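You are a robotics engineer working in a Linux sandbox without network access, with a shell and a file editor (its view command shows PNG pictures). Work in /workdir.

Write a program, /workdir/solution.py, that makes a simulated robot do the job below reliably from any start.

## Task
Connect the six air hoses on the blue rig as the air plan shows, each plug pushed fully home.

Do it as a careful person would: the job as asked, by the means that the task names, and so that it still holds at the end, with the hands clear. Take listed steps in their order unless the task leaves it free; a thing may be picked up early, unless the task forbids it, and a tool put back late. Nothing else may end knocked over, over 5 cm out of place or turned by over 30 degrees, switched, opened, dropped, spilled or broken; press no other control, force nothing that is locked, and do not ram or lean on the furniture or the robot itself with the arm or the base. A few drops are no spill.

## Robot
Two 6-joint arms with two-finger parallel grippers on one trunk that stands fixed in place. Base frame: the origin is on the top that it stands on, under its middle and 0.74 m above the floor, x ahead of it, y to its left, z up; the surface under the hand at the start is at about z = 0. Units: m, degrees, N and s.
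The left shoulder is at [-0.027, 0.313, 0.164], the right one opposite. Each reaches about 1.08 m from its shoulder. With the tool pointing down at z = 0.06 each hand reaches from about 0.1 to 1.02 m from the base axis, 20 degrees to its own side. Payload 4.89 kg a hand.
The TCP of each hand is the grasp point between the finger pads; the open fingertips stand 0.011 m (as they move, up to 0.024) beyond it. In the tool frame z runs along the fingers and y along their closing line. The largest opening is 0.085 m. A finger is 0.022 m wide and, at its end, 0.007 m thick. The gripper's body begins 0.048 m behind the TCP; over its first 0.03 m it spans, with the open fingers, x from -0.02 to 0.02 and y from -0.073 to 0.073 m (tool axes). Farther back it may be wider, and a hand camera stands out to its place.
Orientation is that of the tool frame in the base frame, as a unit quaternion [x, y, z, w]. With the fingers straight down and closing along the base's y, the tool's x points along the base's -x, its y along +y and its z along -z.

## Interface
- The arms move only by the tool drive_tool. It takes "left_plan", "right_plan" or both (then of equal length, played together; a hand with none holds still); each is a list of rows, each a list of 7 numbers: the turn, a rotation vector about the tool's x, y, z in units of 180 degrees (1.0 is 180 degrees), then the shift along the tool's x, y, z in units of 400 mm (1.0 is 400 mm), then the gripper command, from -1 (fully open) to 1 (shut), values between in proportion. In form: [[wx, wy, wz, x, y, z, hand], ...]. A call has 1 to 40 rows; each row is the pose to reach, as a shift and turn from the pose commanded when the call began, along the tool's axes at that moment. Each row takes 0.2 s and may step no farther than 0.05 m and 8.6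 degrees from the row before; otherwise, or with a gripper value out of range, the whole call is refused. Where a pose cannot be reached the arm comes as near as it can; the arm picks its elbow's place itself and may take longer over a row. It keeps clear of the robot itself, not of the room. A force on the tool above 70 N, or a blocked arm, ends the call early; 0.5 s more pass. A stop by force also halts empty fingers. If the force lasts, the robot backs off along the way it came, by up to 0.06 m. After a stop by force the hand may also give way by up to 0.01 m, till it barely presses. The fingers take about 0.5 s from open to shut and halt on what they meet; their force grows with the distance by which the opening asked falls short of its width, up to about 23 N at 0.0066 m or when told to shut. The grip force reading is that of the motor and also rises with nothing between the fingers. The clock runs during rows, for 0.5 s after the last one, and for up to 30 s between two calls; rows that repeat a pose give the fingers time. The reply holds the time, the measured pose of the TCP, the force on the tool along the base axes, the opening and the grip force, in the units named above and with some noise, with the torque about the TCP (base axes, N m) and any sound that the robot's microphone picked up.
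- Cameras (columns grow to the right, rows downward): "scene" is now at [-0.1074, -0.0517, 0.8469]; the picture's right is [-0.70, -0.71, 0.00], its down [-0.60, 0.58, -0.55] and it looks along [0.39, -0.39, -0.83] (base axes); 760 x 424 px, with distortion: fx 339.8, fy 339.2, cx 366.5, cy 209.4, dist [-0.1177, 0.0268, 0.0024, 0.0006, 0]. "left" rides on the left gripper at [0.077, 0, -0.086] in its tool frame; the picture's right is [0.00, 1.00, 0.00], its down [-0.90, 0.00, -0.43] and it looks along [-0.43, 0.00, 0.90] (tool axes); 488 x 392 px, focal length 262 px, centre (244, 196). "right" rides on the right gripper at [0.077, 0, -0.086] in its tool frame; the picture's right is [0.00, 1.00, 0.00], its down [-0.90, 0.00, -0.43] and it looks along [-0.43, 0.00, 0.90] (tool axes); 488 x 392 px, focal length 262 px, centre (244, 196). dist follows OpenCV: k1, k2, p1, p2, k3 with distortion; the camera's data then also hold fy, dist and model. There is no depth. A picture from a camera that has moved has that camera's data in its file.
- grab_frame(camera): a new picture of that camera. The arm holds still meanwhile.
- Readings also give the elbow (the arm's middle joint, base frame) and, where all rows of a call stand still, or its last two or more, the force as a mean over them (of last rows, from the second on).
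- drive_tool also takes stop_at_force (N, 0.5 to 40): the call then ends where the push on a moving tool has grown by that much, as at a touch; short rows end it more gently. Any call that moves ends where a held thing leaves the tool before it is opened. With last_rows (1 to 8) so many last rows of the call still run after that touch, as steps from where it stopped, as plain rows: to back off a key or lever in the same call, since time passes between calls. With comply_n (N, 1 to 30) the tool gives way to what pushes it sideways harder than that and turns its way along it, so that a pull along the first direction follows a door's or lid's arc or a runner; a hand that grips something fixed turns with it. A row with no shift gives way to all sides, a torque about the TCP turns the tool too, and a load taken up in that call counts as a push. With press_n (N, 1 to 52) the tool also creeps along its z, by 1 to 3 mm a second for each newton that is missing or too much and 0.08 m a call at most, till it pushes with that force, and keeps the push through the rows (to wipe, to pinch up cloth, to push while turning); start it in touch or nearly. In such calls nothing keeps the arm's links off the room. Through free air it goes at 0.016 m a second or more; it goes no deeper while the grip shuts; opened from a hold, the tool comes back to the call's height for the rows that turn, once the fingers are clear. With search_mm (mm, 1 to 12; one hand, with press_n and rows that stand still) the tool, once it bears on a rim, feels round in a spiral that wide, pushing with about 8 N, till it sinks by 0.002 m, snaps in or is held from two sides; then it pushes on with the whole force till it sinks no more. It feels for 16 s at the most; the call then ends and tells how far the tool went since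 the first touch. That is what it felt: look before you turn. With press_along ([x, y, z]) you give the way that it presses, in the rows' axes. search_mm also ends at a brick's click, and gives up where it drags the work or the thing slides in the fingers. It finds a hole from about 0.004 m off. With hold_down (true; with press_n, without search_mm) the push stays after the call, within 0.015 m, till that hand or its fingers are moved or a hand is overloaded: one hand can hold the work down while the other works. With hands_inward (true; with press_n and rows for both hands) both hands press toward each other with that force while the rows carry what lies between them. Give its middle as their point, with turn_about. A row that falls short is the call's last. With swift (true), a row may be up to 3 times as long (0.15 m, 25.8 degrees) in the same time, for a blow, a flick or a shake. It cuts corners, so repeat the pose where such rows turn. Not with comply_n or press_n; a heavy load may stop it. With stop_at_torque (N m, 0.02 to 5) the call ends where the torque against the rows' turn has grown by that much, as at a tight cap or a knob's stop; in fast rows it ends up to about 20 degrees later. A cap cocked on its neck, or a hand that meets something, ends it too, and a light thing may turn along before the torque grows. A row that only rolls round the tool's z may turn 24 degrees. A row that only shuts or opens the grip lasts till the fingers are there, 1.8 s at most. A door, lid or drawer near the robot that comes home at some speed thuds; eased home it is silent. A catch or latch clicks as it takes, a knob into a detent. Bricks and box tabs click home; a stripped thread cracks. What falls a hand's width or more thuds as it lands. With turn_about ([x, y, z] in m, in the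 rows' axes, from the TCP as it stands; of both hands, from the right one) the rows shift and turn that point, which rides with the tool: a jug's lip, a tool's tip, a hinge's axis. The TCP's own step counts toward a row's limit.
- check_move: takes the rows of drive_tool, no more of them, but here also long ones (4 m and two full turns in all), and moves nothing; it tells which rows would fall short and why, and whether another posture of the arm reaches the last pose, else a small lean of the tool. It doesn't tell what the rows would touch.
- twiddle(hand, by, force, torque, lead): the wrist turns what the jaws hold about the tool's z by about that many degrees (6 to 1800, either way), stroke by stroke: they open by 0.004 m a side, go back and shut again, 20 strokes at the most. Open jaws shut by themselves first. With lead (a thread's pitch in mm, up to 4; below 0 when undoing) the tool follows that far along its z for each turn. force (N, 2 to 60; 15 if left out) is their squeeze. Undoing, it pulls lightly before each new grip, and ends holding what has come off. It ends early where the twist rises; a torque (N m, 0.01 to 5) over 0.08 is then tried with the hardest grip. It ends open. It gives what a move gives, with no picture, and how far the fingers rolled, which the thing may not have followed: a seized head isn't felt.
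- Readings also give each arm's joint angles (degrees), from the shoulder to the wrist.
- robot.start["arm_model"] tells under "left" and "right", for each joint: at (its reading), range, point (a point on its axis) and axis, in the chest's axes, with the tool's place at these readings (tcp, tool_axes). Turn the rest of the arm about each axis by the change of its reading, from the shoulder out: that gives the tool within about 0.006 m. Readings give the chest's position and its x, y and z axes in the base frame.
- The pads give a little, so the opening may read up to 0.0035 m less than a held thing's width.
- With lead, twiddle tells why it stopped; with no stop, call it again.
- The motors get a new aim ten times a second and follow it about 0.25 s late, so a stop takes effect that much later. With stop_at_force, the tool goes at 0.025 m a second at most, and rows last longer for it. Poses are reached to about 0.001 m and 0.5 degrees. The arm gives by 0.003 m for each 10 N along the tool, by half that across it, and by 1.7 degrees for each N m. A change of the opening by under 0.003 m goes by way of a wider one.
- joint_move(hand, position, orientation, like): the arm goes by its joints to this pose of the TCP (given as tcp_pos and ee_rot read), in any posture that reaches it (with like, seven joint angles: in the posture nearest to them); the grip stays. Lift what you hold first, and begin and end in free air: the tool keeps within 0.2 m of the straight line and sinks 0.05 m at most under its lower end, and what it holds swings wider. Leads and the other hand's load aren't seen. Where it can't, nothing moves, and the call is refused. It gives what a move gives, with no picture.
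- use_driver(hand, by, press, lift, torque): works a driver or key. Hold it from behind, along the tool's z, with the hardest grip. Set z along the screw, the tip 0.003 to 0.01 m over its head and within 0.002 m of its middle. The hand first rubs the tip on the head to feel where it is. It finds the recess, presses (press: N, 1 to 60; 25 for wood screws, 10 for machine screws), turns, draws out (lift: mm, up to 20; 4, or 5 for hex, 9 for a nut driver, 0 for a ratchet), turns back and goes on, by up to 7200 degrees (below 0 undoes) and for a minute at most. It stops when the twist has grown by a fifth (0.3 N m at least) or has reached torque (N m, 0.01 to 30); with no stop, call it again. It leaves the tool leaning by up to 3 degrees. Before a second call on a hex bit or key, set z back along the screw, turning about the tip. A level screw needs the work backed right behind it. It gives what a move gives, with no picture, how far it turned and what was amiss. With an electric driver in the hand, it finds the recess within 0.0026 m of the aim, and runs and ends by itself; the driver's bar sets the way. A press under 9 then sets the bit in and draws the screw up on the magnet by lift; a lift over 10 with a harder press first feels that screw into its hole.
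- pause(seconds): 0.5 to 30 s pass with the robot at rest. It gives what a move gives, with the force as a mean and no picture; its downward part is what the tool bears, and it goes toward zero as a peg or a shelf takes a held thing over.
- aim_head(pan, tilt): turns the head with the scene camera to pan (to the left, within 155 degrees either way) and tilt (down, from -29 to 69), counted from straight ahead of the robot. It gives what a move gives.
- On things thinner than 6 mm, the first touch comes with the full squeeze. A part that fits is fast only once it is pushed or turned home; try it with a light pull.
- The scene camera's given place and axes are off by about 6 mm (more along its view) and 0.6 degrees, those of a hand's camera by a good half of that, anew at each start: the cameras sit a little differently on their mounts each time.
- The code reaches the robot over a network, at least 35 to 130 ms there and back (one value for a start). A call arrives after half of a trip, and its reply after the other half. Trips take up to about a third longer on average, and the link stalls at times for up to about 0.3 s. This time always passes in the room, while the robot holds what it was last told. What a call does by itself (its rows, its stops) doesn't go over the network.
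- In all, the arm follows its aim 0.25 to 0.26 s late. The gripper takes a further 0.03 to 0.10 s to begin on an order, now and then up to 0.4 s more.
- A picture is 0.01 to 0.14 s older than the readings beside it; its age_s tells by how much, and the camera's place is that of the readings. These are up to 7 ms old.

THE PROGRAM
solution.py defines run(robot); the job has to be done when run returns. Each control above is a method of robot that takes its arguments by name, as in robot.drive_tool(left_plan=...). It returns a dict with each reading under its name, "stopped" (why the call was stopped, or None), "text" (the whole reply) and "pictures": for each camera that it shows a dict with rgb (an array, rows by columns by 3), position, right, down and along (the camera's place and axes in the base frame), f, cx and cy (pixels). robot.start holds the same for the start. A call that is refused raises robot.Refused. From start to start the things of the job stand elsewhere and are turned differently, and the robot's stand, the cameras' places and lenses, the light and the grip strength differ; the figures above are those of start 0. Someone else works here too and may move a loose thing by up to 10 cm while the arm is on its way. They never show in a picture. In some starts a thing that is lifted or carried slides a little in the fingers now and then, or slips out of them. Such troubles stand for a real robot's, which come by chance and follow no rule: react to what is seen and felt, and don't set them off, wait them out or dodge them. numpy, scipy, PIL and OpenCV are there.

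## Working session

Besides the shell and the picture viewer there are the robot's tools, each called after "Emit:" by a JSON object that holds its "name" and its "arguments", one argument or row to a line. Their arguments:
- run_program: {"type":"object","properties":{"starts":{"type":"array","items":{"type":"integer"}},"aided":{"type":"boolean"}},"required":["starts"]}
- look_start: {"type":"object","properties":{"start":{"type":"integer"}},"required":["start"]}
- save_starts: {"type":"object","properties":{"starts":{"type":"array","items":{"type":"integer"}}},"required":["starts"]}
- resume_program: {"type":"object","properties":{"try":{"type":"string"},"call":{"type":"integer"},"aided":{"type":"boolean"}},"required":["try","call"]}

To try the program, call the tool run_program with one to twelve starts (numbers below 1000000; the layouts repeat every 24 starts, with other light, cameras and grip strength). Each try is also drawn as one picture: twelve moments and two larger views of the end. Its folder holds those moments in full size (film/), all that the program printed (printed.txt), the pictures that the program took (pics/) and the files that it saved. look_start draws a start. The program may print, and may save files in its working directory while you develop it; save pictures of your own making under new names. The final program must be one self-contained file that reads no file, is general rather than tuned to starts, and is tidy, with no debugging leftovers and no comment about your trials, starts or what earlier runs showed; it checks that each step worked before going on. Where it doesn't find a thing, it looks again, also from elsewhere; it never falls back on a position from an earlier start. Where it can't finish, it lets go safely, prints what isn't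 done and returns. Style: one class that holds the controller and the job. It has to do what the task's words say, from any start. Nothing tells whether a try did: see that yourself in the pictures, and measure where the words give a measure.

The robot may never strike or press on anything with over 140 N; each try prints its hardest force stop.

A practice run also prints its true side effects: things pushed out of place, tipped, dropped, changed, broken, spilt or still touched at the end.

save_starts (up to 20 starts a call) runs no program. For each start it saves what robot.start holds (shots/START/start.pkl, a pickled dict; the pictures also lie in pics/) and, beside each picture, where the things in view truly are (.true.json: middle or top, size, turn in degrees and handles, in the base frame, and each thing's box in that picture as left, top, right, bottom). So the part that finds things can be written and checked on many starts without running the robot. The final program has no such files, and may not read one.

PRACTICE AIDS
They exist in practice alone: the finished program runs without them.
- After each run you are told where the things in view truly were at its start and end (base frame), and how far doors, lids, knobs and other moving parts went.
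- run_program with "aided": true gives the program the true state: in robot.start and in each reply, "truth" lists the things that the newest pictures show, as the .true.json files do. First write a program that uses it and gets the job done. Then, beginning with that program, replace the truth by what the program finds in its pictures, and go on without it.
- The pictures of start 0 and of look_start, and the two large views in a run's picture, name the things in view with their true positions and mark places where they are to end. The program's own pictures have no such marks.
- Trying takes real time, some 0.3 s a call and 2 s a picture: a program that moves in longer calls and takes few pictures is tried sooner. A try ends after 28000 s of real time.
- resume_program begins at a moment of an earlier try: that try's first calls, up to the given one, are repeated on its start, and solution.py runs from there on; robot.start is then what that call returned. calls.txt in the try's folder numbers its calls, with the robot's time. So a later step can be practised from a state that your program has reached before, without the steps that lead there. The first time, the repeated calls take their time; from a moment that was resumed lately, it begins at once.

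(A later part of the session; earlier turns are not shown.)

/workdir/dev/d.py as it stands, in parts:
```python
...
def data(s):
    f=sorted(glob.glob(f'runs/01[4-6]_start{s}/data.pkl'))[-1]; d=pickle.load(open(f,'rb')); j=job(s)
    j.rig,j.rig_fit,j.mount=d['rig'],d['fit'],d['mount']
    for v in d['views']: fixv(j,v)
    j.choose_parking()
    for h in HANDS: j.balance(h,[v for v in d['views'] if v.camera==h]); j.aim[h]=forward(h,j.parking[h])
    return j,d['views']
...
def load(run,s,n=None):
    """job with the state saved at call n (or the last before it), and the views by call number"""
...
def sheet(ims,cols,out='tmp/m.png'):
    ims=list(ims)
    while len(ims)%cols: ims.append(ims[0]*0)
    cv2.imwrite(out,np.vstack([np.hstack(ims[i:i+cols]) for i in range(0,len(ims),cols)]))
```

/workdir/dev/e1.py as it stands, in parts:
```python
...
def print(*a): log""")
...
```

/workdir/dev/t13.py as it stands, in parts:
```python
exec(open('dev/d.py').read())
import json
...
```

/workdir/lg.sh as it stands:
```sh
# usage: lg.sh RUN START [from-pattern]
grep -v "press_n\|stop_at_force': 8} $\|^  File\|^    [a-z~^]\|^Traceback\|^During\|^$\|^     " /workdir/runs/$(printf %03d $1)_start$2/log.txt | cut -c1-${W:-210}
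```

```bash
cd /workdir; W=230 sh lg.sh 34 6 | sed -n '9,200p'
```

```text
== orange #39 t 80
  choose_pick #39 orange r sleeve lean25 f+1 c0.10 from332 fitter right (11 s)
  find_plugs #43 orange: [ 0.3374 -0.5527  0.007 ] [-0.88  0.48 -0.  ] 0.99 | [ 0.3153 -0.5939  0.007 ] [-0.89  0.46 -0.  ] 0.58 (2 s)
  sight_lying #43 under ['blue'] truth [[0.337, -0.553, 0.007, -118.0, 90], [0.315, -0.593, 0.007, -118.0, 90]] (14 s)
  choose_pick #43 orange r sleeve lean25 f+1 c0.10 from332 fitter right (1 s)
  take #48 r sleeve lean25 f+1 c0.10 from332 gap 0.0139 (0 s)
== orange #48 t 130
  carry #50 c1.02 (0 of 16)  r [ 0.258 -0.066  0.57 ] [0.02 0.85 0.53] twist 0 (0 s)
  find_plugs #54 orange: [ 0.1759 -0.1721  0.283 ] [-0.52  0.07 -0.85] 0.61 (2 s)
  find_plugs #56 orange: [ 0.1773 -0.1708  0.2829] [-0.52  0.01 -0.86] 0.63 | [ 0.1704 -0.1862  0.2825] [-0.23  0.66 -0.72] 0.33 (2 s)
  sight_plug #56 [52, 54, 56] truth [[0.258, -0.066, 0.57, -155.0, 122], [0.178, -0.17, 0.284, -31.0, 31]] (5 s)
  take #61 l stem lean-0 f+1 c0.67 from89 gap 0.0059 (0 s)
== orange #61 t 198
   #62 left rows 40 t 212 F [0.6, 0.2, -0.3] gap 0.0059  ['stopped in row 39 (right hand): the held thing left the tool']
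 ! carry failed: the orange hose slipped from the right hand
 !!  the orange hose slipped from the right hand
PRINT the orange hose slipped from the right hand; trying again
== orange #65 t 220
  carry #68 c0.41 (0 of 16)  l [0.279 0.069 0.407] [-0.37  0.93 -0.04] twist 0 (0 s)
  find_plugs #73 orange: [ 0.3111 -0.0837  0.1338] [-0.29 -0.45 -0.84] 0.75 | [ 0.3049 -0.0509  0.1236] [-0.37 -0.05 -0.93] 0.66 (2 s)
  sight_plug #73 [70, 73] truth [[0.312, -0.084, 0.134, -156.0, 33], [0.279, 0.072, 0.401, 51.0, 105]] (2 s)
  take #78 r sleeve lean40 f-1 c0.24 from330 gap 0.014 (0 s)
== orange #78 t 282
  carry #79 c0.22 (0 of 100) ('5',) l [ 0.368 -0.238  0.236] [0.69 0.72 0.01] r [ 0.424 -0.426  0.17 ] [-0.  0. -1.] twist 11 (0 s)
  push_home #81 5 True ['ch: [0.0001, -0.001, -0.029]'] (0 s)
== orange #84 t 306
  carry #86 c0.60 (0 of 16)  l [ 0.452 -0.305  0.208] [ 0.26  0.95 -0.15] twist -25 (0 s)
  find_plugs #91 orange: [ 0.4555 -0.3037  0.2055] [-0.02  1.    0.01] 0.91 | [ 0.4297 -0.3057  0.1784] [-0.12  0.99 -0.1 ] 0.46 (1 s)
  sight_plug #91 [89, 91] truth [[0.423, -0.426, 0.071, -168.0, 1], [0.455, -0.304, 0.206, 1.0, 92]] (11 s)
  take #97 r sleeve lean40 f+1 c0.70 from241 gap 0.0141 (1 s)
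== orange #100 t 375
  carry #102 c0.16 (0 of 8) ('BLOW',) r [ 0.343 -0.424  0.154] [-0. -0. -1.] twist 24 (0 s)
  push_home #104 BLOW True [': [-0.0003, -0.001, -0.0124]'] (0 s)
== inspect #107
CHECK [] views [109, 111, 113, 115] ['orange 0.002/0.028']
== yellow #115 t 424
  choose_pick #115 yellow r sleeve lean10 f-1 c0.16 from31 fitter right (8 s)
  find_plugs #119 yellow: [ 0.394 -0.791  0.007] [-0.86 -0.51 -0.  ] 0.99 | [ 0.3705 -0.7515  0.007 ] [-0.86 -0.51 -0.  ] 0.98 (2 s)
  sight_lying #119 under [] truth [[0.371, -0.751, 0.007, -59.0, 90], [0.394, -0.79, 0.007, -59.0, 90]] (12 s)
  choose_pick #119 yellow r sleeve lean10 f-1 c0.22 from30 fitter right (0 s)
  take #124 r sleeve lean10 f-1 c0.22 from30 gap 0.0139 (0 s)
== yellow #124 t 455
  carry #126 c1.09 (0 of 16)  r [ 0.222 -0.003  0.493] [-0.71 -0.7   0.04] twist 0 (1 s)
  find_plugs #130 yellow: [0.2821 0.0413 0.2619] [-0.33 -0.15 -0.93] 0.53 (2 s)
  find_plugs #134 yellow: [0.2827 0.0401 0.2624] [-0.28 -0.33 -0.9 ] 0.67 (2 s)
  sight_plug #134 [128, 130, 134] truth [[0.223, -0.003, 0.493, -51.0, 92], [0.283, 0.041, 0.264, 42.0, 25]] (5 s)
  take #139 l stem lean20 f+1 c0.65 from159 gap 0.0062 (0 s)
== yellow #139 t 515
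  carry #140 c0.45 (0 of 24) ('GATE SHUT',) r [ 0.266 -0.451  0.144] [-0.  0. -1.] l [ 0.409 -0.335  0.254] [ 0.87  0.37 -0.32] twist 27 (3 s)
  push_home #142 GATE SHUT True [' [-0.0004, -0.0002, -0.0291]'] (0 s)
== yellow #145 t 544
  carry #147 c0.76 (0 of 16)  l [ 0.37  -0.346  0.133] [-0.14  0.33 -0.93] twist 89 (0 s)
  find_plugs #152 yellow: [ 0.3701 -0.3426  0.133 ] [-0.11  0.37 -0.92] 0.90 (2 s)
  sight_plug #152 [149, 152] truth [[0.265, -0.451, 0.045, 29.0, 1], [0.369, -0.344, 0.134, -20.0, 22]] (2 s)
   #157 right rows 9 t 597 F [2.7, -7.2, -0.9] gap 0.0262 {'stop_at_force': 8} ['stopped in row 7 (right hand): the force on the tool changed']
   #158 right rows 2 t 598 F [3.0, -6.1, -1.3] gap 0.0262  
   #159 right rows 2 t 600 F [2.73, -6.4, -0.98] gap 0.0246  
   #161 right rows 13 t 605 F [-0.1, -0.4, -6.2] gap 0.0242 {'stop_at_force': 8} ['stopped in row 9 (right hand): the force on the tool changed']
  give_way #162 right side [0.29 0.38 0.88] tool [ 0.93  0.38 -0.  ] (0 s)
 ! take failed: the yellow hose was missed
 !!  the yellow hose was missed
PRINT the yellow hose was missed; trying again
== yellow #163 t 615
  carry #165 c0.81 (0 of 16)  l [ 0.376 -0.353  0.144] [ 0.07 -0.01 -1.  ] twist 52 (0 s)
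  find_plugs #170 yellow: [ 0.3709 -0.3537  0.1415] [ 0.3   0.2  -0.93] 0.61 | [ 0.3846 -0.3423  0.1476] [ 0.51  0.38 -0.77] 0.61 (1 s)
  find_plugs #172 yellow: [ 0.3772 -0.349   0.1441] [ 0.13  0.05 -0.99] 0.58 (2 s)
  sight_plug #172 [167, 170, 172] truth [[0.265, -0.451, 0.045, 29.0, 1], [0.375, -0.35, 0.145, -16.0, 4]] (8 s)
  take #177 r sleeve lean40 f-1 c1.50 from313 gap 0.0144 (1 s)
== yellow #180 t 684
   #182 right rows 24 t 694 F [-2.1, -3.2, -5.0] gap 0.0142 {'stop_at_force': 10} ['stopped in row 14 (right hand): the force on the tool change']
  give_way #183 right side [-0.04  0.99 -0.11] tool [-0.28  0.96  0.  ] (0 s)
   #184 right rows 10 t 700 F [-2.0, 0.5, -2.0] gap 0.0142 {'stop_at_force': 8} ['stopped in row 10 (right hand): the force on the tool change']
  give_way #185 right side [ 0.55 -0.82 -0.18] tool [-0.33 -0.95 -0.  ] (0 s)
   #186 right rows 7 t 705 F [-0.7, -2.3, -2.3] gap 0.0142 {'stop_at_force': 8} ['stopped in row 7 (right hand): the force on the tool changed']
  give_way #187 right side [-0.3   0.95  0.03] tool [0.02 1.   0.  ] (0 s)
   #188 right rows 7 t 711 F [-2.2, 0.2, -3.9] gap 0.0142 {'stop_at_force': 8} ['stopped in row 7 (right hand): the force on the tool changed']
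  give_way #189 right side [-0.33 -0.9   0.28] tool [ 0.65 -0.76 -0.  ] (0 s)
   #190 right rows 7 t 716 F [-0.9, -1.7, -3.0] gap 0.0142 {'stop_at_force': 8} ['stopped in row 7 (right hand): the force on the tool changed']
  give_way #191 right side [-0.46  0.88  0.12] tool [ 0.21  0.98 -0.  ] (0 s)
   #192 right rows 7 t 721 F [-3.4, 0.8, -2.8] gap 0.0142 {'stop_at_force': 8} ['stopped in row 7 (right hand): the force on the tool changed']
  give_way #193 right side [ 0.72 -0.63 -0.29] tool [-0.57 -0.82  0.  ] (0 s)
   #194 right rows 7 t 726 F [-0.3, -0.6, -0.5] gap 0.0073 {'stop_at_force': 8} ['stopped in row 6 (right hand): the force on the tool changed']
  give_way #194 right side [0. 0. 0.] tool [0. 0. 0.] (0 s)
   #195 right rows 6 t 729 F [-1.6, -5.0, -4.6] gap 0.0073 {'stop_at_force': 8} ['stopped in row 6 (right hand): the force on the tool changed']
  give_way #196 right side [-0.1   0.99 -0.08] tool [-0.22  0.98  0.  ] (0 s)
   #197 right rows 8 t 735 F [-0.4, -0.5, -5.1] gap 0.0067 {'stop_at_force': 8} ['stopped in row 8 (right hand): the force on the tool changed']
  give_way #198 right side [-0.89  0.02  0.46] tool [ 0.96  0.29 -0.  ] (0 s)
   #199 right rows 7 t 740 F [-3.2, -1.2, -5.4] gap 0.0064 {'stop_at_force': 8} ['stopped in row 7 (right hand): the force on the tool changed']
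  give_way #200 right side [-0.79  0.5   0.34] tool [0.7  0.72 0.  ] (0 s)
   #201 right rows 7 t 746 F [-4.3, 2.5, -3.7] gap 0.0062 {'stop_at_force': 8} ['stopped in row 7 (right hand): the force on the tool changed']
 ! carry failed: the hose was held up on the way
 !!  the hose was held up on the way
PRINT the hose was held up on the way; trying again
== yellow #201 t 746
   #202 right rows 17 t 753 F [0.2, -6.1, -6.7] gap 0.0062 {'stop_at_force': 10} ['stopped in row 11 (right hand): the force on the tool change']
  give_way #203 right side [-0.15  0.99  0.03] tool [-0.77  0.64 -0.  ] (0 s)
   #204 right rows 9 t 759 F [-1.7, 0.9, -6.1] gap 0.0062 {'stop_at_force': 8} ['stopped in row 8 (right hand): the force on the tool changed']
  give_way #205 right side [-0.28 -0.96  0.1 ] tool [ 0.97 -0.24  0.  ] (0 s)
   #206 right rows 8 t 764 F [0.7, -4.0, -5.4] gap 0.0062 {'stop_at_force': 8} ['stopped in row 6 (right hand): the force on the tool changed']
  give_way #207 right side [-0.21  0.98  0.05] tool [-0.72  0.69 -0.  ] (0 s)
   #208 right rows 8 t 769 F [-3.3, -0.5, -3.7] gap 0.0062 {'stop_at_force': 8} ['stopped in row 8 (right hand): the force on the tool changed']
  give_way #209 right side [ 0.93 -0.2  -0.31] tool [-0.33 -0.94 -0.  ] (0 s)
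   #210 right rows 8 t 774 F [1.2, -2.5, -5.8] gap 0.0062 {'stop_at_force': 8} ['stopped in row 7 (right hand): the force on the tool changed']
  give_way #211 right side [-0.59  0.79  0.18] tool [-0.35  0.94 -0.  ] (0 s)
   #212 right rows 9 t 779 F [1.8, 0.2, -5.6] gap 0.0062 {'stop_at_force': 8} ['stopped in row 7 (right hand): the force on the tool changed']
  give_way #213 right side [-0.95 -0.04  0.31] tool [ 0.56  0.83 -0.  ] (0 s)
   #214 right rows 8 t 785 F [-3.5, 1.0, -3.4] gap 0.0062 {'stop_at_force': 8} ['stopped in row 8 (right hand): the force on the tool changed']
  give_way #215 right side [ 0.69 -0.69 -0.22] tool [ 0.22 -0.98 -0.  ] (0 s)
   #216 right rows 8 t 790 F [2.6, -1.6, -4.8] gap 0.0062 {'stop_at_force': 8} ['stopped in row 6 (right hand): the force on the tool changed']
  give_way #217 right side [-0.77  0.58  0.25] tool [-0.08  1.   -0.  ] (0 s)
   #218 right rows 8 t 796 F [-1.7, 1.4, -4.8] gap 0.0062 {'stop_at_force': 8} ['stopped in row 8 (right hand): the force on the tool changed']
  give_way #219 right side [-0.06 -1.    0.02] tool [ 0.89 -0.46 -0.  ] (0 s)
   #220 right rows 8 t 801 F [-2.3, -1.2, -5.0] gap 0.0062 {'stop_at_force': 8} ['stopped in row 8 (right hand): the force on the tool changed']
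  give_way #221 right side [ 0.62  0.75 -0.21] tool [-0.98 -0.17 -0.  ] (0 s)
   #222 right rows 8 t 806 F [-0.4, 1.4, -5.2] gap 0.0062 {'stop_at_force': 8} ['stopped in row 7 (right hand): the force on the tool changed']
 ! carry failed: the hose was held up on the way
 !!  the hose was held up on the way
PRINT the hose was held up on the way; trying again
== yellow #222 t 806
   #223 right rows 11 t 810 F [-2.3, 1.8, -7.5] gap 0.0062 {'stop_at_force': 10} ['stopped in row 3 (right hand): the force on the tool changed']
  give_way #224 right side [ 0.21 -0.98 -0.02] tool [ 0.77 -0.63  0.  ] (0 s)
   #225 right rows 8 t 815 F [0.9, -2.1, -6.0] gap 0.0062 {'stop_at_force': 8} ['stopped in row 7 (right hand): the force on the tool changed']
  give_way #226 right side [-0.38  0.92  0.06] tool [-0.65  0.76  0.  ] (0 s)
   #227 right rows 8 t 821 F [-1.7, 1.9, -4.0] gap 0.0062 {'stop_at_force': 8} ['stopped in row 7 (right hand): the force on the tool changed']
  give_way #228 right side [ 0.2  -0.98 -0.03] tool [ 0.78 -0.63  0.  ] (0 s)
   #229 right rows 9 t 826 F [2.2, -1.8, -5.7] gap 0.0062 {'stop_at_force': 8} ['stopped in row 6 (right hand): the force on the tool changed']
  give_way #230 right side [-0.75  0.65  0.14] tool [-0.22  0.97 -0.  ] (0 s)
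   #231 right rows 9 t 832 F [-1.2, -0.2, -4.1] gap 0.0062 {'stop_at_force': 8} ['stopped in row 8 (right hand): the force on the tool changed']
  give_way #232 right side [ 0.98 -0.02 -0.2 ] tool [-0.44 -0.9  -0.  ] (0 s)
   #233 right rows 9 t 837 F [2.2, -0.8, -5.1] gap 0.0062 {'stop_at_force': 8} ['stopped in row 6 (right hand): the force on the tool changed']
  give_way #234 right side [-0.87  0.46  0.17] tool [ 0.01  1.   -0.  ] (0 s)
   #235 right rows 8 t 842 F [-2.7, 0.9, -4.2] gap 0.0062 {'stop_at_force': 8} ['stopped in row 8 (right hand): the force on the tool changed']
  give_way #236 right side [ 0.61 -0.79 -0.12] tool [ 0.42 -0.91 -0.  ] (0 s)
   #237 right rows 9 t 847 F [0.0, -1.0, -4.3] gap 0.0062 {'stop_at_force': 8} ['stopped in row 7 (right hand): the force on the tool changed']
  give_way #238 right side [-0.33  0.94  0.05] tool [-0.68  0.73 -0.  ] (0 s)
   #239 right rows 9 t 852 F [0.9, 0.1, -4.5] gap 0.0062 {'stop_at_force': 8} ['stopped in row 7 (right hand): the force on the tool changed']
  give_way #240 right side [-0.97 -0.11  0.21] tool [0.55 0.83 0.  ] (0 s)
   #241 right rows 8 t 858 F [-3.5, 1.0, -3.9] gap 0.0059 {'stop_at_force': 8} ['stopped in row 7 (right hand): the force on the tool changed']
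  give_way #242 right side [ 0.8  -0.58 -0.16] tool [ 0.13 -0.99  0.  ] (0 s)
   #243 right rows 9 t 863 F [2.1, -2.7, -4.6] gap 0.0062 {'stop_at_force': 8} ['stopped in row 6 (right hand): the force on the tool changed']
 ! carry failed: the hose was held up on the way
 !!  the hose was held up on the way
<run_path>.Failed: the hose was held up on the way
KeyboardInterrupt
done 1105 s {'5': 'orange', 'BLOW': 'orange', 'GATE SHUT': 'yellow'}
```

```bash
cd /workdir; cat > dev/sheet.py <<'EOF'
exec(open('dev/d.py').read())
run,s=int(sys.argv[1]),int(sys.argv[2]); ns=list(map(int,sys.argv[3:]))
d=pickle.load(open(f'runs/{run:03d}_start{s}/data.pkl','rb')); V={v.n:v for v in d['views']}
ims=[]
for n in ns:
    im=V[n].rgb[...,::-1].copy(); cv2.putText(im,'%d %s'%(n,V[n].camera),(5,18),0,0.6,(0,255,255),2); ims.append(im)
sheet(ims,min(3,len(ims)))
EOF
python3 dev/sheet.py 34 6 149 152 155 167 170 175 2>&1 | tail -1; python3 - <<'EOF'
import pickle
from types import SimpleNamespace
d=pickle.load(open('/workdir/runs/034_start6/data.pkl','rb')); print([v.n for v in d['views']])
EOF
ls runs/034_start6/film | head -20
```

```text
KeyError: 175
[3, 5, 7, 9, 12, 14, 16, 18, 20, 22, 24, 26, 29, 31, 33, 35, 37, 39, 41, 43, 45, 52, 54, 56, 58, 70, 73, 75, 89, 91, 94, 109, 111, 113, 115, 117, 119, 121, 128, 130, 134, 136, 149, 152, 155, 167, 170, 172, 174]
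00_0s.png
01_26s.png
02_53s.png
03_77s.png
04_156s.png
05_212s.png
06_277s.png
07_363s.png
08_479s.png
09_595s.png
10_705s.png
11_863s.png
```

```bash
cd /workdir; python3 dev/sheet.py 34 6 149 152 155 167 170 174
```

```text
(no output)
```

View /workdir/tmp/m.png

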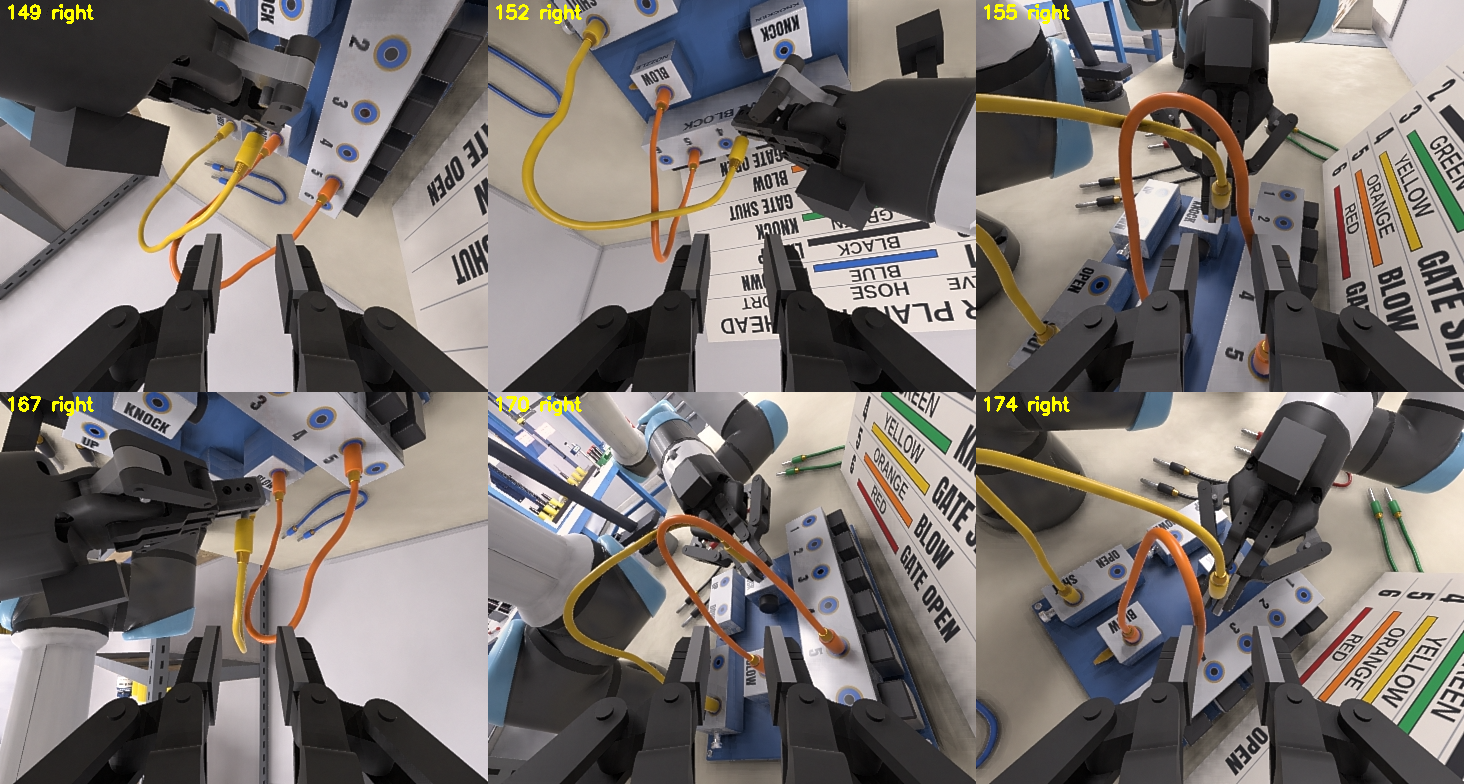

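View /workdir/runs/034_start6/film.png

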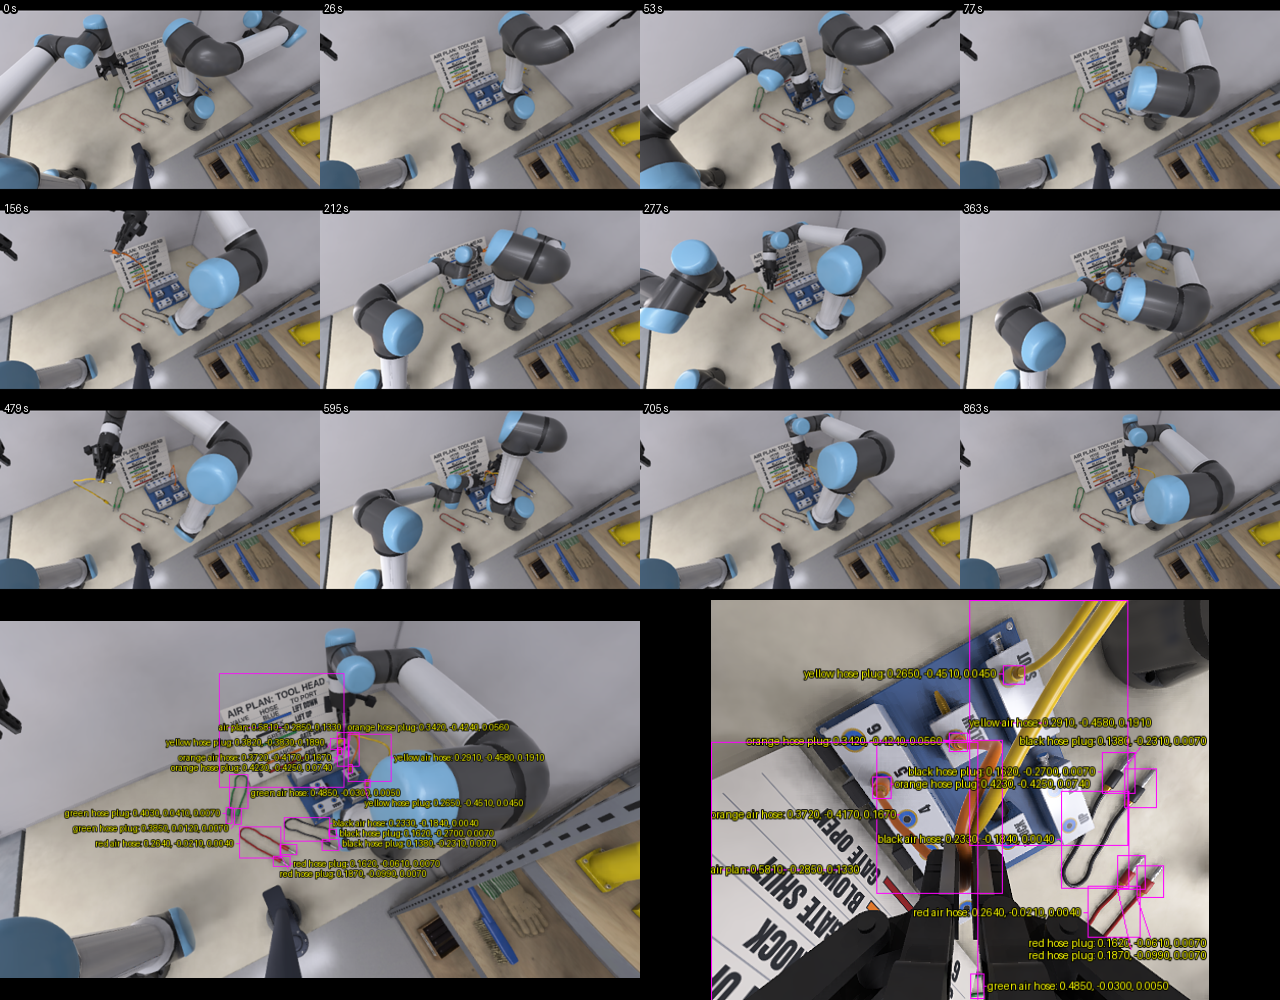

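```bash
cd /workdir; cat > lf.sh <<'EOF'
# usage: lf.sh RUN START [lines before]: the failures with what led to them
W=${W:-230} sh /workdir/lg.sh $1 $2 | grep -v "^PRINT\|^ ! \|give_way\|^<run_path\|^Keyboard\|choose_pick" | sed "s/stopped in row//; s/ hand): the force on the tool chang.*/)/; s/{'stop_at_force': \(.*\)}/sf\1/" | grep -B${3:-7} "^ !!\|NOSNAP\|BLOCK\|SHORT\|^CHECK \[.[A-Z0-9]"
EOF
sh lf.sh 34 14 8; grep CHECK runs/034_start14/log.txt | tail -1;  grep -A1 NOSNAP runs/034_start14/log.txt | grep pic
```

```text
  carry #270 c0.46 (0 of 12) ('KNOCK',) l [ 0.342 -0.39   0.153] [-0.  0. -1.] twist -64 (0 s)
  push_home #272 KNOCK True ['h: [0.0016, 0.0014, -0.0193]'] (0 s)
   #275 left rows 13 t 1031 F [-4.5, -1.5, -3.4] gap 0.0232 sf8 [' 5 (left)
== inspect #277
CHECK [] views [279, 281, 283, 285] ['orange 0.039/0.115', 'yellow 0.013/0.002', 'red 0.061/0.016', 'green 0.008/0.100']
== blue #285 t 1057
  find_plugs #290 blue: [ 0.2167 -0.7317  0.007 ] [-1.   -0.02 -0.  ] 0.99 | [ 0.2173 -0.7774  0.007 ] [-1.   -0.01 -0.  ] 0.99 (1 s)
  sight_lying #290 under [] truth [[0.217, -0.731, 0.007, -89.0, 90], [0.218, -0.777, 0.007, -89.0, 90]] (17 s)
 !!  the blue hose was missed
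== blue #297 t 1116
  find_plugs #301 blue: [ 0.2178 -0.7774  0.007 ] [-1. -0. -0.] 0.99 | [ 0.217  -0.7318  0.007 ] [-1.   -0.01 -0.  ] 0.99 (1 s)
  sight_lying #301 under [] truth [[0.217, -0.731, 0.007, -89.0, 90], [0.218, -0.777, 0.007, -89.0, 90]] (18 s)
  take #306 r sleeve lean25 f+1 c0.51 from0 gap 0.0138 (0 s)
== blue #306 t 1150
  carry #309 c1.63 (0 of 16)  r [0.493 0.05  0.478] [0.5  0.8  0.33] twist 0 (2 s)
  find_plugs #317 blue: [0.39   0.0163 0.2155] [-0.15  0.45 -0.88] 0.99 | [0.3688 0.0197 0.2244] [ 0.67  0.1  -0.73] 0.64 | [ 0.3731 -0.0258  0.2132] [-0.3   0.12 -0.94] 0.49 | [0.3992 0.0336 0.2233] [-0.47 -0.38 -0.8 ] 0.49 (2 s)
  sight_plug #317 [311, 317] truth [[0.494, 0.049, 0.473, 156.0, 110], [0.39, 0.016, 0.217, -111.0, 28]] (4 s)
 !!  the blue hose was missed
--
  find_plugs #334 blue: [ 0.3321 -0.0441  0.1891] [-0.34 -0.25 -0.91] 0.64 | [ 0.3536 -0.0503  0.1756] [-0.9  -0.03 -0.43] 0.39 | [ 0.3291 -0.0619  0.1882] [-0.35 -0.29 -0.89] 0.34 (2 s)
  sight_plug #334 [328, 330, 334] truth [[0.247, -0.042, 0.407, -66.0, 87], [0.331, -0.043, 0.191, 9.0, 25]] (6 s)
  take #339 l stem lean20 f-1 c1.29 from37 gap 0.006 (1 s)
== blue #339 t 1318
  carry #342 c1.03 (0 of 62) ('LIFT DOWN',) r [ 0.266 -0.415  0.144] [ 0.  0. -1.] l [ 0.496 -0.366  0.224] [ 0.97 -0.26  0.01] twist 73 (4 s)
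  push_home #344 LIFT DOWN True [' [-0.0016, -0.0012, -0.0283]'] (0 s)
== blue #347 t 1356
  carry #351 c1.30 (0 of 16)  l [ 0.4   -0.22   0.183] [ 0.14  0.86 -0.49] twist 138 (1 s)
 !!  no place to look from
== blue #351 t 1380
  carry #352 c1.08 (0 of 16)  l [ 0.463 -0.42   0.235] [ 0.88  0.42 -0.23] twist 75 (0 s)
  find_plugs #358 blue: [ 0.4602 -0.42    0.2354] [ 0.87  0.43 -0.22] 0.91 | [ 0.4448 -0.4031  0.1984] [ 0.66  0.56 -0.51] 0.48 | [ 0.4714 -0.4296  0.2111] [ 0.85  0.53 -0.07] 0.46 (2 s)
  sight_plug #358 [354, 358] truth [[0.265, -0.415, 0.045, -166.0, 1], [0.459, -0.421, 0.235, 101.0, 77]] (2 s)
  take #364 r sleeve lean55 f+1 c0.86 from241 gap 0.0138 (1 s)
== blue #367 t 1452
  carry #369 c0.40 (0 of 14) ('1',) r [ 0.424 -0.35   0.17 ] [ 0.  0. -1.] twist -5 (2 s)
NOSNAP 1 r sleeve lean55 f+1 c0.86 UNREADY from241 model shoulder [-0.0005 -0.      0.0017] along [-0.02 -0.02 -1.  ] az [ 0.5   0.87 -0.02] T [0.08, -0.07, 0.03] ['the right tool went since the first touch: [0.0007, 0.0, -0.0157]
   #373 right rows 5 t 1478 F [-1.0, -0.4, 1.0] gap 0.0138 sf18 [' 4 (right)
NOSNAP 1 r sleeve lean55 f+1 c0.86 UNREADY from241 model shoulder [-0.0004 -0.      0.0018] along [-0.02 -0.03 -1.  ] az [ 0.5   0.87 -0.04] T [0.08, -0.07, 0.03] ['the right tool went since the first touch: [-0.002, -0.0048, -0.0
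   #378 right rows 5 t 1495 F [-1.1, -1.7, 2.6] gap 0.0138 sf18 [' 5 (right)
NOSNAP 1 r sleeve lean55 f+1 c0.86 UNREADY from241 model shoulder [-0.0005 -0.0006  0.0022] along [-0.04 -0.04 -1.  ] az [ 0.49  0.87 -0.06] T [0.0, -0.04, 0.0] ['the right tool went since the first touch: [0.0033, 0.0056, -0.0272
   #383 right rows 5 t 1509 F [0.1, -0.8, 4.0] gap 0.0138 sf18 [' 5 (right)
  push_home #385 1 False [] (0 s)
 !!  the blue plug did not go in
== blue #385 t 1514
  carry #387 c0.52 (2 of 16)  r [ 0.407 -0.348  0.25 ] [0.33 0.94 0.05] twist 87 (5 s)
  find_plugs #393 blue: [ 0.4029 -0.3519  0.2417] [ 0.01  0.85 -0.52] 0.31 (1 s)
  find_plugs #395 blue:  (2 s)
  sight_plug #395 None truth [[0.265, -0.415, 0.045, -166.0, 0], [0.407, -0.349, 0.249, 161.0, 94]] (4 s)
 !!  the offered blue plug was not seen
CHECK [] views [279, 281, 283, 285] ['orange 0.039/0.115', 'yellow 0.013/0.002', 'red 0.061/0.016', 'green 0.008/0.100']
    pic 372 true [[-0.159, -0.065, -0.025, -166.0, 0], [-0.001, 0.001, 0.004, 156.0, 1]]
    pic 377 true [[-0.159, -0.065, -0.025, -166.0, 0], [-0.001, 0.001, 0.004, 156.0, 1]]
    pic 382 true [[-0.159, -0.065, -0.025, -166.0, 0], [-0.001, -0.0, 0.004, 157.0, 1]]
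```

```bash
cd /workdir; sh lf.sh 34 8 8; grep CHECK runs/034_start8/log.txt | tail -1;  grep -A1 NOSNAP runs/034_start8/log.txt | grep pic
```

```text
  find_plugs #106 yellow: [ 0.2994 -0.4407  0.007 ] [-1.    0.06 -0.  ] 0.99 | [ 0.3023 -0.3947  0.007 ] [-1.    0.08 -0.  ] 0.98 (1 s)
  sight_lying #106 under [] truth [[0.303, -0.395, 0.007, -94.0, 90], [0.3, -0.441, 0.007, -94.0, 90]] (13 s)
  take #111 l stem lean20 f+1 c0.58 from356 gap 0.0063 (0 s)
== yellow #111 t 368
  carry #113 c0.41 (0 of 16)  l [0.267 0.267 0.431] [ 0.53  0.85 -0.02] twist 0 (1 s)
  find_plugs #119 yellow: [0.1624 0.2552 0.2239] [ 0.04 -0.11 -0.99] 0.36 (2 s)
  find_plugs #121 yellow:  (3 s)
  sight_plug #121 None truth [[0.268, 0.268, 0.43, 147.0, 89], [0.164, 0.229, 0.229, -154.0, 27]] (6 s)
 !!  the offered yellow plug was not seen
--
  take #257 l sleeve lean62 f+1 c0.40 from4 gap 0.0139 (0 s)
== green #257 t 1036
  carry #259 c1.00 (0 of 16)  l [0.323 0.266 0.575] [-0.4  -0.9   0.16] twist 0 (1 s)
  find_plugs #264 green: [0.3056 0.3616 0.3802] [-0.33 -0.26 -0.91] 0.88 | [0.3559 0.4234 0.3891] [ 0.03  0.15 -0.99] 0.52 | [0.3471 0.4125 0.3874] [ 0.03  0.15 -0.99] 0.51 (2 s)
  sight_plug #264 [261, 264] truth [[0.306, 0.362, 0.381, -76.0, 24], [0.32, 0.264, 0.57, -27.0, 85]] (3 s)
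  take #269 r stem lean-0 f+1 c0.33 from281 gap 0.0056 (0 s)
== green #269 t 1092
  carry #271 c0.43 (0 of 100) ('3',) l [0.373 0.012 0.17 ] [-0.  0. -1.] r [ 0.438 -0.054  0.228] [-0.23 -0.7  -0.68] twist -67 (0 s)
NOSNAP 3 l sleeve lean62 f+1 c0.40 UNREADY from4 model shoulder [ 0.005  -0.0003  0.0192] along [ 0.   -0.01 -1.  ] az [ 0.34  0.94 -0.01] T [-0.2, -0.02, 0.07] ['the left tool went since the first touch: [0.0055, 0.0016, -0.0097]
   #275 left rows 14 t 1129 F [0.6, 5.7, 14.1] gap 0.0137 sf18 
NOSNAP 3 l sleeve lean62 f+1 c0.40 UNREADY from4 model shoulder [-0.004   0.005  -0.0038] along [ 0.  0. -1.] az [0.34 0.94 0.  ] T [-0.23, 0.08, 0.06] ['the left tool went since the first touch: [-0.0062, -0.0016, -0.0012]']
   #280 left rows 5 t 1154 F [-0.2, -4.3, 23.7] gap 0.0137 sf18 
NOSNAP 3 l sleeve lean62 f+1 c0.40 UNREADY from4 model shoulder [-0.0088 -0.004  -0.0037] along [-0. -0. -1.] az [ 0.35  0.94 -0.  ] T [-0.12, -0.02, -0.03] ['the left tool went since the first touch: [-0.0062, 0.0008, -0.0001]']
   #285 left rows 5 t 1179 F [0.3, -0.4, 1.7] gap 0.0137 sf18 [' 5 (left)
  push_home #287 3 False [] (0 s)
 !!  the green plug did not go in
== green #287 t 1185
   #289 left rows 18 t 1197 F [0.3, 0.0, 0.2] gap 0.0137  [' 18 (right hand): the held thing left the tool']
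 !!  the green hose slipped from the right hand
--
   #305 left rows 40 t 1256 F [14.1, 11.1, 14.7] gap 0.0137  
   #306 left rows 2 t 1257 F [13.5, 8.0, 13.4] gap 0.0137  
  carry #306 c0.43 (0 of 16)  l [0.229 0.23  0.226] [ 0.61  0.33 -0.72] r [0.284 0.267 0.51 ] [0.64 0.44 0.63] twist -35 (1 s)
   #307 left rows 2 t 1258 F [3.31, 2.44, 2.88] gap 0.0235  
== green #309 t 1268
  carry #311 c0.54 (0 of 16)  r [0.329 0.262 0.536] [0.66 0.27 0.7 ] twist 0 (0 s)
  find_plugs #315 green: [0.308  0.2287 0.2222] [ 0.12 -0.58 -0.8 ] 0.82 | [0.2613 0.2065 0.2128] [ 0.47 -0.42 -0.77] 0.61 | [0.3063 0.1903 0.2163] [ 0.14 -0.53 -0.83] 0.57 | [0.3057 0.162  0.2073] [ 0.22 -0.03 -0.98] 0.45 (2 s)
  sight_plug #315 [313, 315] truth [[0.325, 0.259, 0.536, -43.0, 134], [0.308, 0.229, 0.223, 164.0, 36]] (2 s)
 !!  the green hose was missed
--
   #325 left rows 3 t 1359 F [4.7, -0.2, -0.6] gap 0.0239 sf10 [' 3 (left)
   #327 left rows 13 t 1366 F [3.4, 0.0, -4.9] gap 0.0239 sf8 [' 11 (left)
   #329 left rows 13 t 1371 F [4.6, -0.4, -2.6] gap 0.0239 sf8 [' 6 (left)
   #331 left rows 13 t 1375 F [6.6, -0.4, -0.8] gap 0.0239 sf8 [' 5 (left)
   #333 left rows 13 t 1382 F [1.4, -0.8, -3.9] gap 0.0239 sf8 [' 10 (left)
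   #335 left rows 13 t 1388 F [2.1, -0.1, -3.1] gap 0.0239 sf8 [' 8 (left)
   #337 left rows 13 t 1394 F [4.3, -0.7, -4.4] gap 0.0239 sf8 [' 8 (left)
   #339 left rows 13 t 1399 F [0.8, 0.9, -0.9] gap 0.0239 sf8 [' 8 (right hand): the held thing left the tool;']
 !!  the green hose slipped from the right hand
CHECK [] views [241, 243, 245, 247] ['orange 0.006/0.043', 'yellow 0.012/0.009', 'red 0.014/0.002']
    pic 274 true [[0.065, -0.065, 0.159, -84.0, 45], [0.002, -0.009, 0.024, 166.0, 41]]
    pic 279 true [[0.065, -0.065, 0.159, -84.0, 46], [-0.008, -0.007, 0.009, 162.0, 77]]
    pic 284 true [[0.065, -0.065, 0.159, -85.0, 46], [-0.013, -0.016, 0.009, 162.0, 78]]
```

```bash
cd /workdir; sh lf.sh 34 2 5 | cut -c1-200; echo; echo =====12; sh lf.sh 34 12 5 | cut -c1-200
```

```text
== inspect #151
CHECK [] views [153, 155, 157, 159] ['orange 0.012/0.059', 'yellow 0.014/0.003']
== red #159 t 554
  find_plugs #164 red: [ 0.3225 -0.261   0.007 ] [-0.91  0.42  0.  ] 0.99 | [ 0.3036 -0.3025  0.0084] [-0.9   0.43  0.07] 0.76 (1 s)
  sight_lying #164 under ['black'] truth [] (8 s)
 !!  the red hose was missed
--
== inspect #228
CHECK [] views [230, 232, 234, 236] ['orange 0.017/0.055', 'yellow 0.015/0.003', 'red 0.018/0.003']
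== green #236 t 837
  find_plugs #241 green: [ 0.2572 -0.1852  0.007 ] [-1.   -0.07  0.  ] 0.99 | [ 0.2539 -0.1393  0.007 ] [-1.   -0.07  0.  ] 0.95 (1 s)
  sight_lying #241 under [] truth [[0.255, -0.14, 0.007, -86.0, 90], [0.259, -0.186, 0.007, -86.0, 90]] (12 s)
 !!  the green hose was missed
--
  find_plugs #266 green: [ 0.1991 -0.23    0.3026] [-0.35  0.29 -0.89] 0.94 | [ 0.1878 -0.1866  0.3024] [-0.37  0.57 -0.73] 0.57 (1 s)
  sight_plug #266 [262, 266] truth [[0.237, -0.126, 0.489, -162.0, 89], [0.2, -0.23, 0.304, -116.0, 27]] (2 s)
  take #271 l stem lean-1 f+1 c1.35 from78 gap 0.0059 (0 s)
== green #271 t 968
   #272 left rows 23 t 978 F [1.1, -0.6, 0.2] gap 0.0066  [' 15 (right hand): the held thing left the tool']
 !!  the green hose slipped from the right hand
== green #275 t 987
  carry #278 c0.72 (0 of 16)  l [ 0.422 -0.018  0.417] [-0.2   0.98  0.1 ] twist 0 (0 s)
  find_plugs #285 green:  (2 s)
  find_plugs #288 green: [ 0.4992 -0.0137  0.0931] [ 0.39  0.36 -0.85] 0.34 (2 s)
  sight_plug #288 None truth [[0.498, -0.013, 0.092, 62.0, 30], [0.424, -0.009, 0.403, -156.0, 149]] (7 s)
 !!  the offered green plug was not seen
== green #288 t 1077
  carry #291 c0.62 (0 of 16)  l [0.473 0.01  0.418] [-0.19  0.98  0.01] twist 0 (0 s)
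  find_plugs #295 green:  (1 s)
  find_plugs #299 green:  (4 s)
  sight_plug #299 None truth [[0.515, 0.0, 0.101, 63.0, 29], [0.469, 0.016, 0.405, -155.0, 144]] (6 s)
 !!  the offered green plug was not seen

=====12
  push_home #93 BLOW True [' [-0.0003, -0.0008, -0.0183]'] (0 s)
== inspect #96
CHECK [] views [98, 100, 102, 104] ['orange 0.011/0.025']
== yellow #104 t 311
   #108 right rows 20 t 356 F [0.5, 0.1, -0.4] gap 0.0853  ['right hand out of reach, approached as far as the arm can']
SHORT ["right hand out of reach, approached as far as the arm can: row 3 (row 3: the arm would meet the robot's body; short by 0.011 m and 4.0 degrees)"]
--
== yellow #118 t 390
  carry #120 c0.89 (0 of 16)  r [0.276 0.22  0.527] [-0.13  0.99 -0.07] twist 0 (1 s)
  find_plugs #124 yellow: [0.2916 0.1571 0.447 ] [ 0.44  0.76 -0.47] 0.48 | [0.2691 0.14   0.4428] [-0.54  0.25 -0.8 ] 0.44 | [0.2744 0.2082 0.4849] [-0.1   0.4   0.91] 0.43 | [0.2763 0.1261 0.4588] [
  find_plugs #126 yellow: [0.2809 0.166  0.5055] [-0.24  0.79  0.56] 0.36 | [0.2825 0.1573 0.5113] [-0.23  0.82  0.53] 0.36 | [0.2618 0.219  0.4389] [-0.37  0.84 -0.4 ] 0.36 | [0.2786 0.2148 0.4822] [
  sight_plug #126 None truth [[0.26, 0.252, 0.422, -70.0, 30], [0.282, 0.191, 0.346, -73.0, 19]] (6 s)
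 !!  the offered yellow plug was not seen
--
== yellow #174 t 648
  carry #177 c1.42 (0 of 16)  l [0.107 0.099 0.146] [ 0.17  0.79 -0.59] twist 2 (0 s)
  find_plugs #181 yellow: [0.0996 0.0682 0.0978] [ 0.25  0.67 -0.7 ] 0.71 | [0.0973 0.094  0.1453] [ 0.32  0.85 -0.41] 0.57 (1 s)
  find_plugs #184 yellow: [0.0969 0.0541 0.0712] [ 0.01  0.49 -0.87] 0.38 (2 s)
  sight_plug #184 None truth [[0.115, -0.101, 0.045, 24.0, 1], [0.098, 0.092, 0.145, -168.0, 64]] (5 s)
 !!  the offered yellow plug was not seen
--
  find_plugs #220 red: [0.181  0.2369 0.007 ] [-1.   -0.05  0.  ] 0.99 | [0.1793 0.277  0.0061] [-0.99 -0.09 -0.07] 0.99 (1 s)
  sight_lying #220 under [] truth [] (9 s)
  take #225 l stem lean20 f-1 c3.26 from3 gap 0.0064 (0 s)
== red #225 t 811
   #228 left rows 23 t 835 F [-0.8, 0.6, 0.7] gap 0.0002  [' 6 (left hand): the held thing left the tool; ']
 !!  the red hose slipped from the left hand
--
  find_plugs #254 red:  (2 s)
  find_plugs #254 red:  (1 s)
  find_plugs #254 green: [0.1961 0.4532 0.0081] [-0.94  0.29  0.18] 0.89 | [0.181  0.4102 0.0081] [-0.93  0.31  0.19] 0.89 (1 s)
  find_plugs #254 blue: [ 0.091  -0.3164  0.007 ] [-0.99 -0.17 -0.  ] 0.97 | [ 0.0849 -0.2664  0.007 ] [-0.99 -0.15  0.  ] 0.94 (3 s)
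  find_plugs #254 black: [-0.0103  0.0894  0.005 ] [-0.94  0.33 -0.11] 0.92 | [0.003  0.1331 0.007 ] [-0.95  0.31  0.  ] 0.74 (3 s)
 !!  the red hose was not found
--
  find_plugs #275 red:  (2 s)
  find_plugs #275 red:  (2 s)
  find_plugs #275 green: [0.1994 0.4533 0.0045] [-0.88  0.43 -0.23] 0.91 | [0.1823 0.4088 0.007 ] [-0.95  0.31  0.  ] 0.86 (2 s)
  find_plugs #275 blue: [ 0.0913 -0.3163  0.007 ] [-0.98 -0.19 -0.  ] 0.97 | [ 0.0852 -0.2668  0.007 ] [-0.98 -0.19 -0.  ] 0.74 (2 s)
  find_plugs #275 black: [-0.0088  0.0889  0.003 ] [-0.94  0.29 -0.18] 0.78 | [0.0061 0.1334 0.0035] [-0.93  0.35 -0.09] 0.74 (4 s)
 !!  the red hose was not found
```

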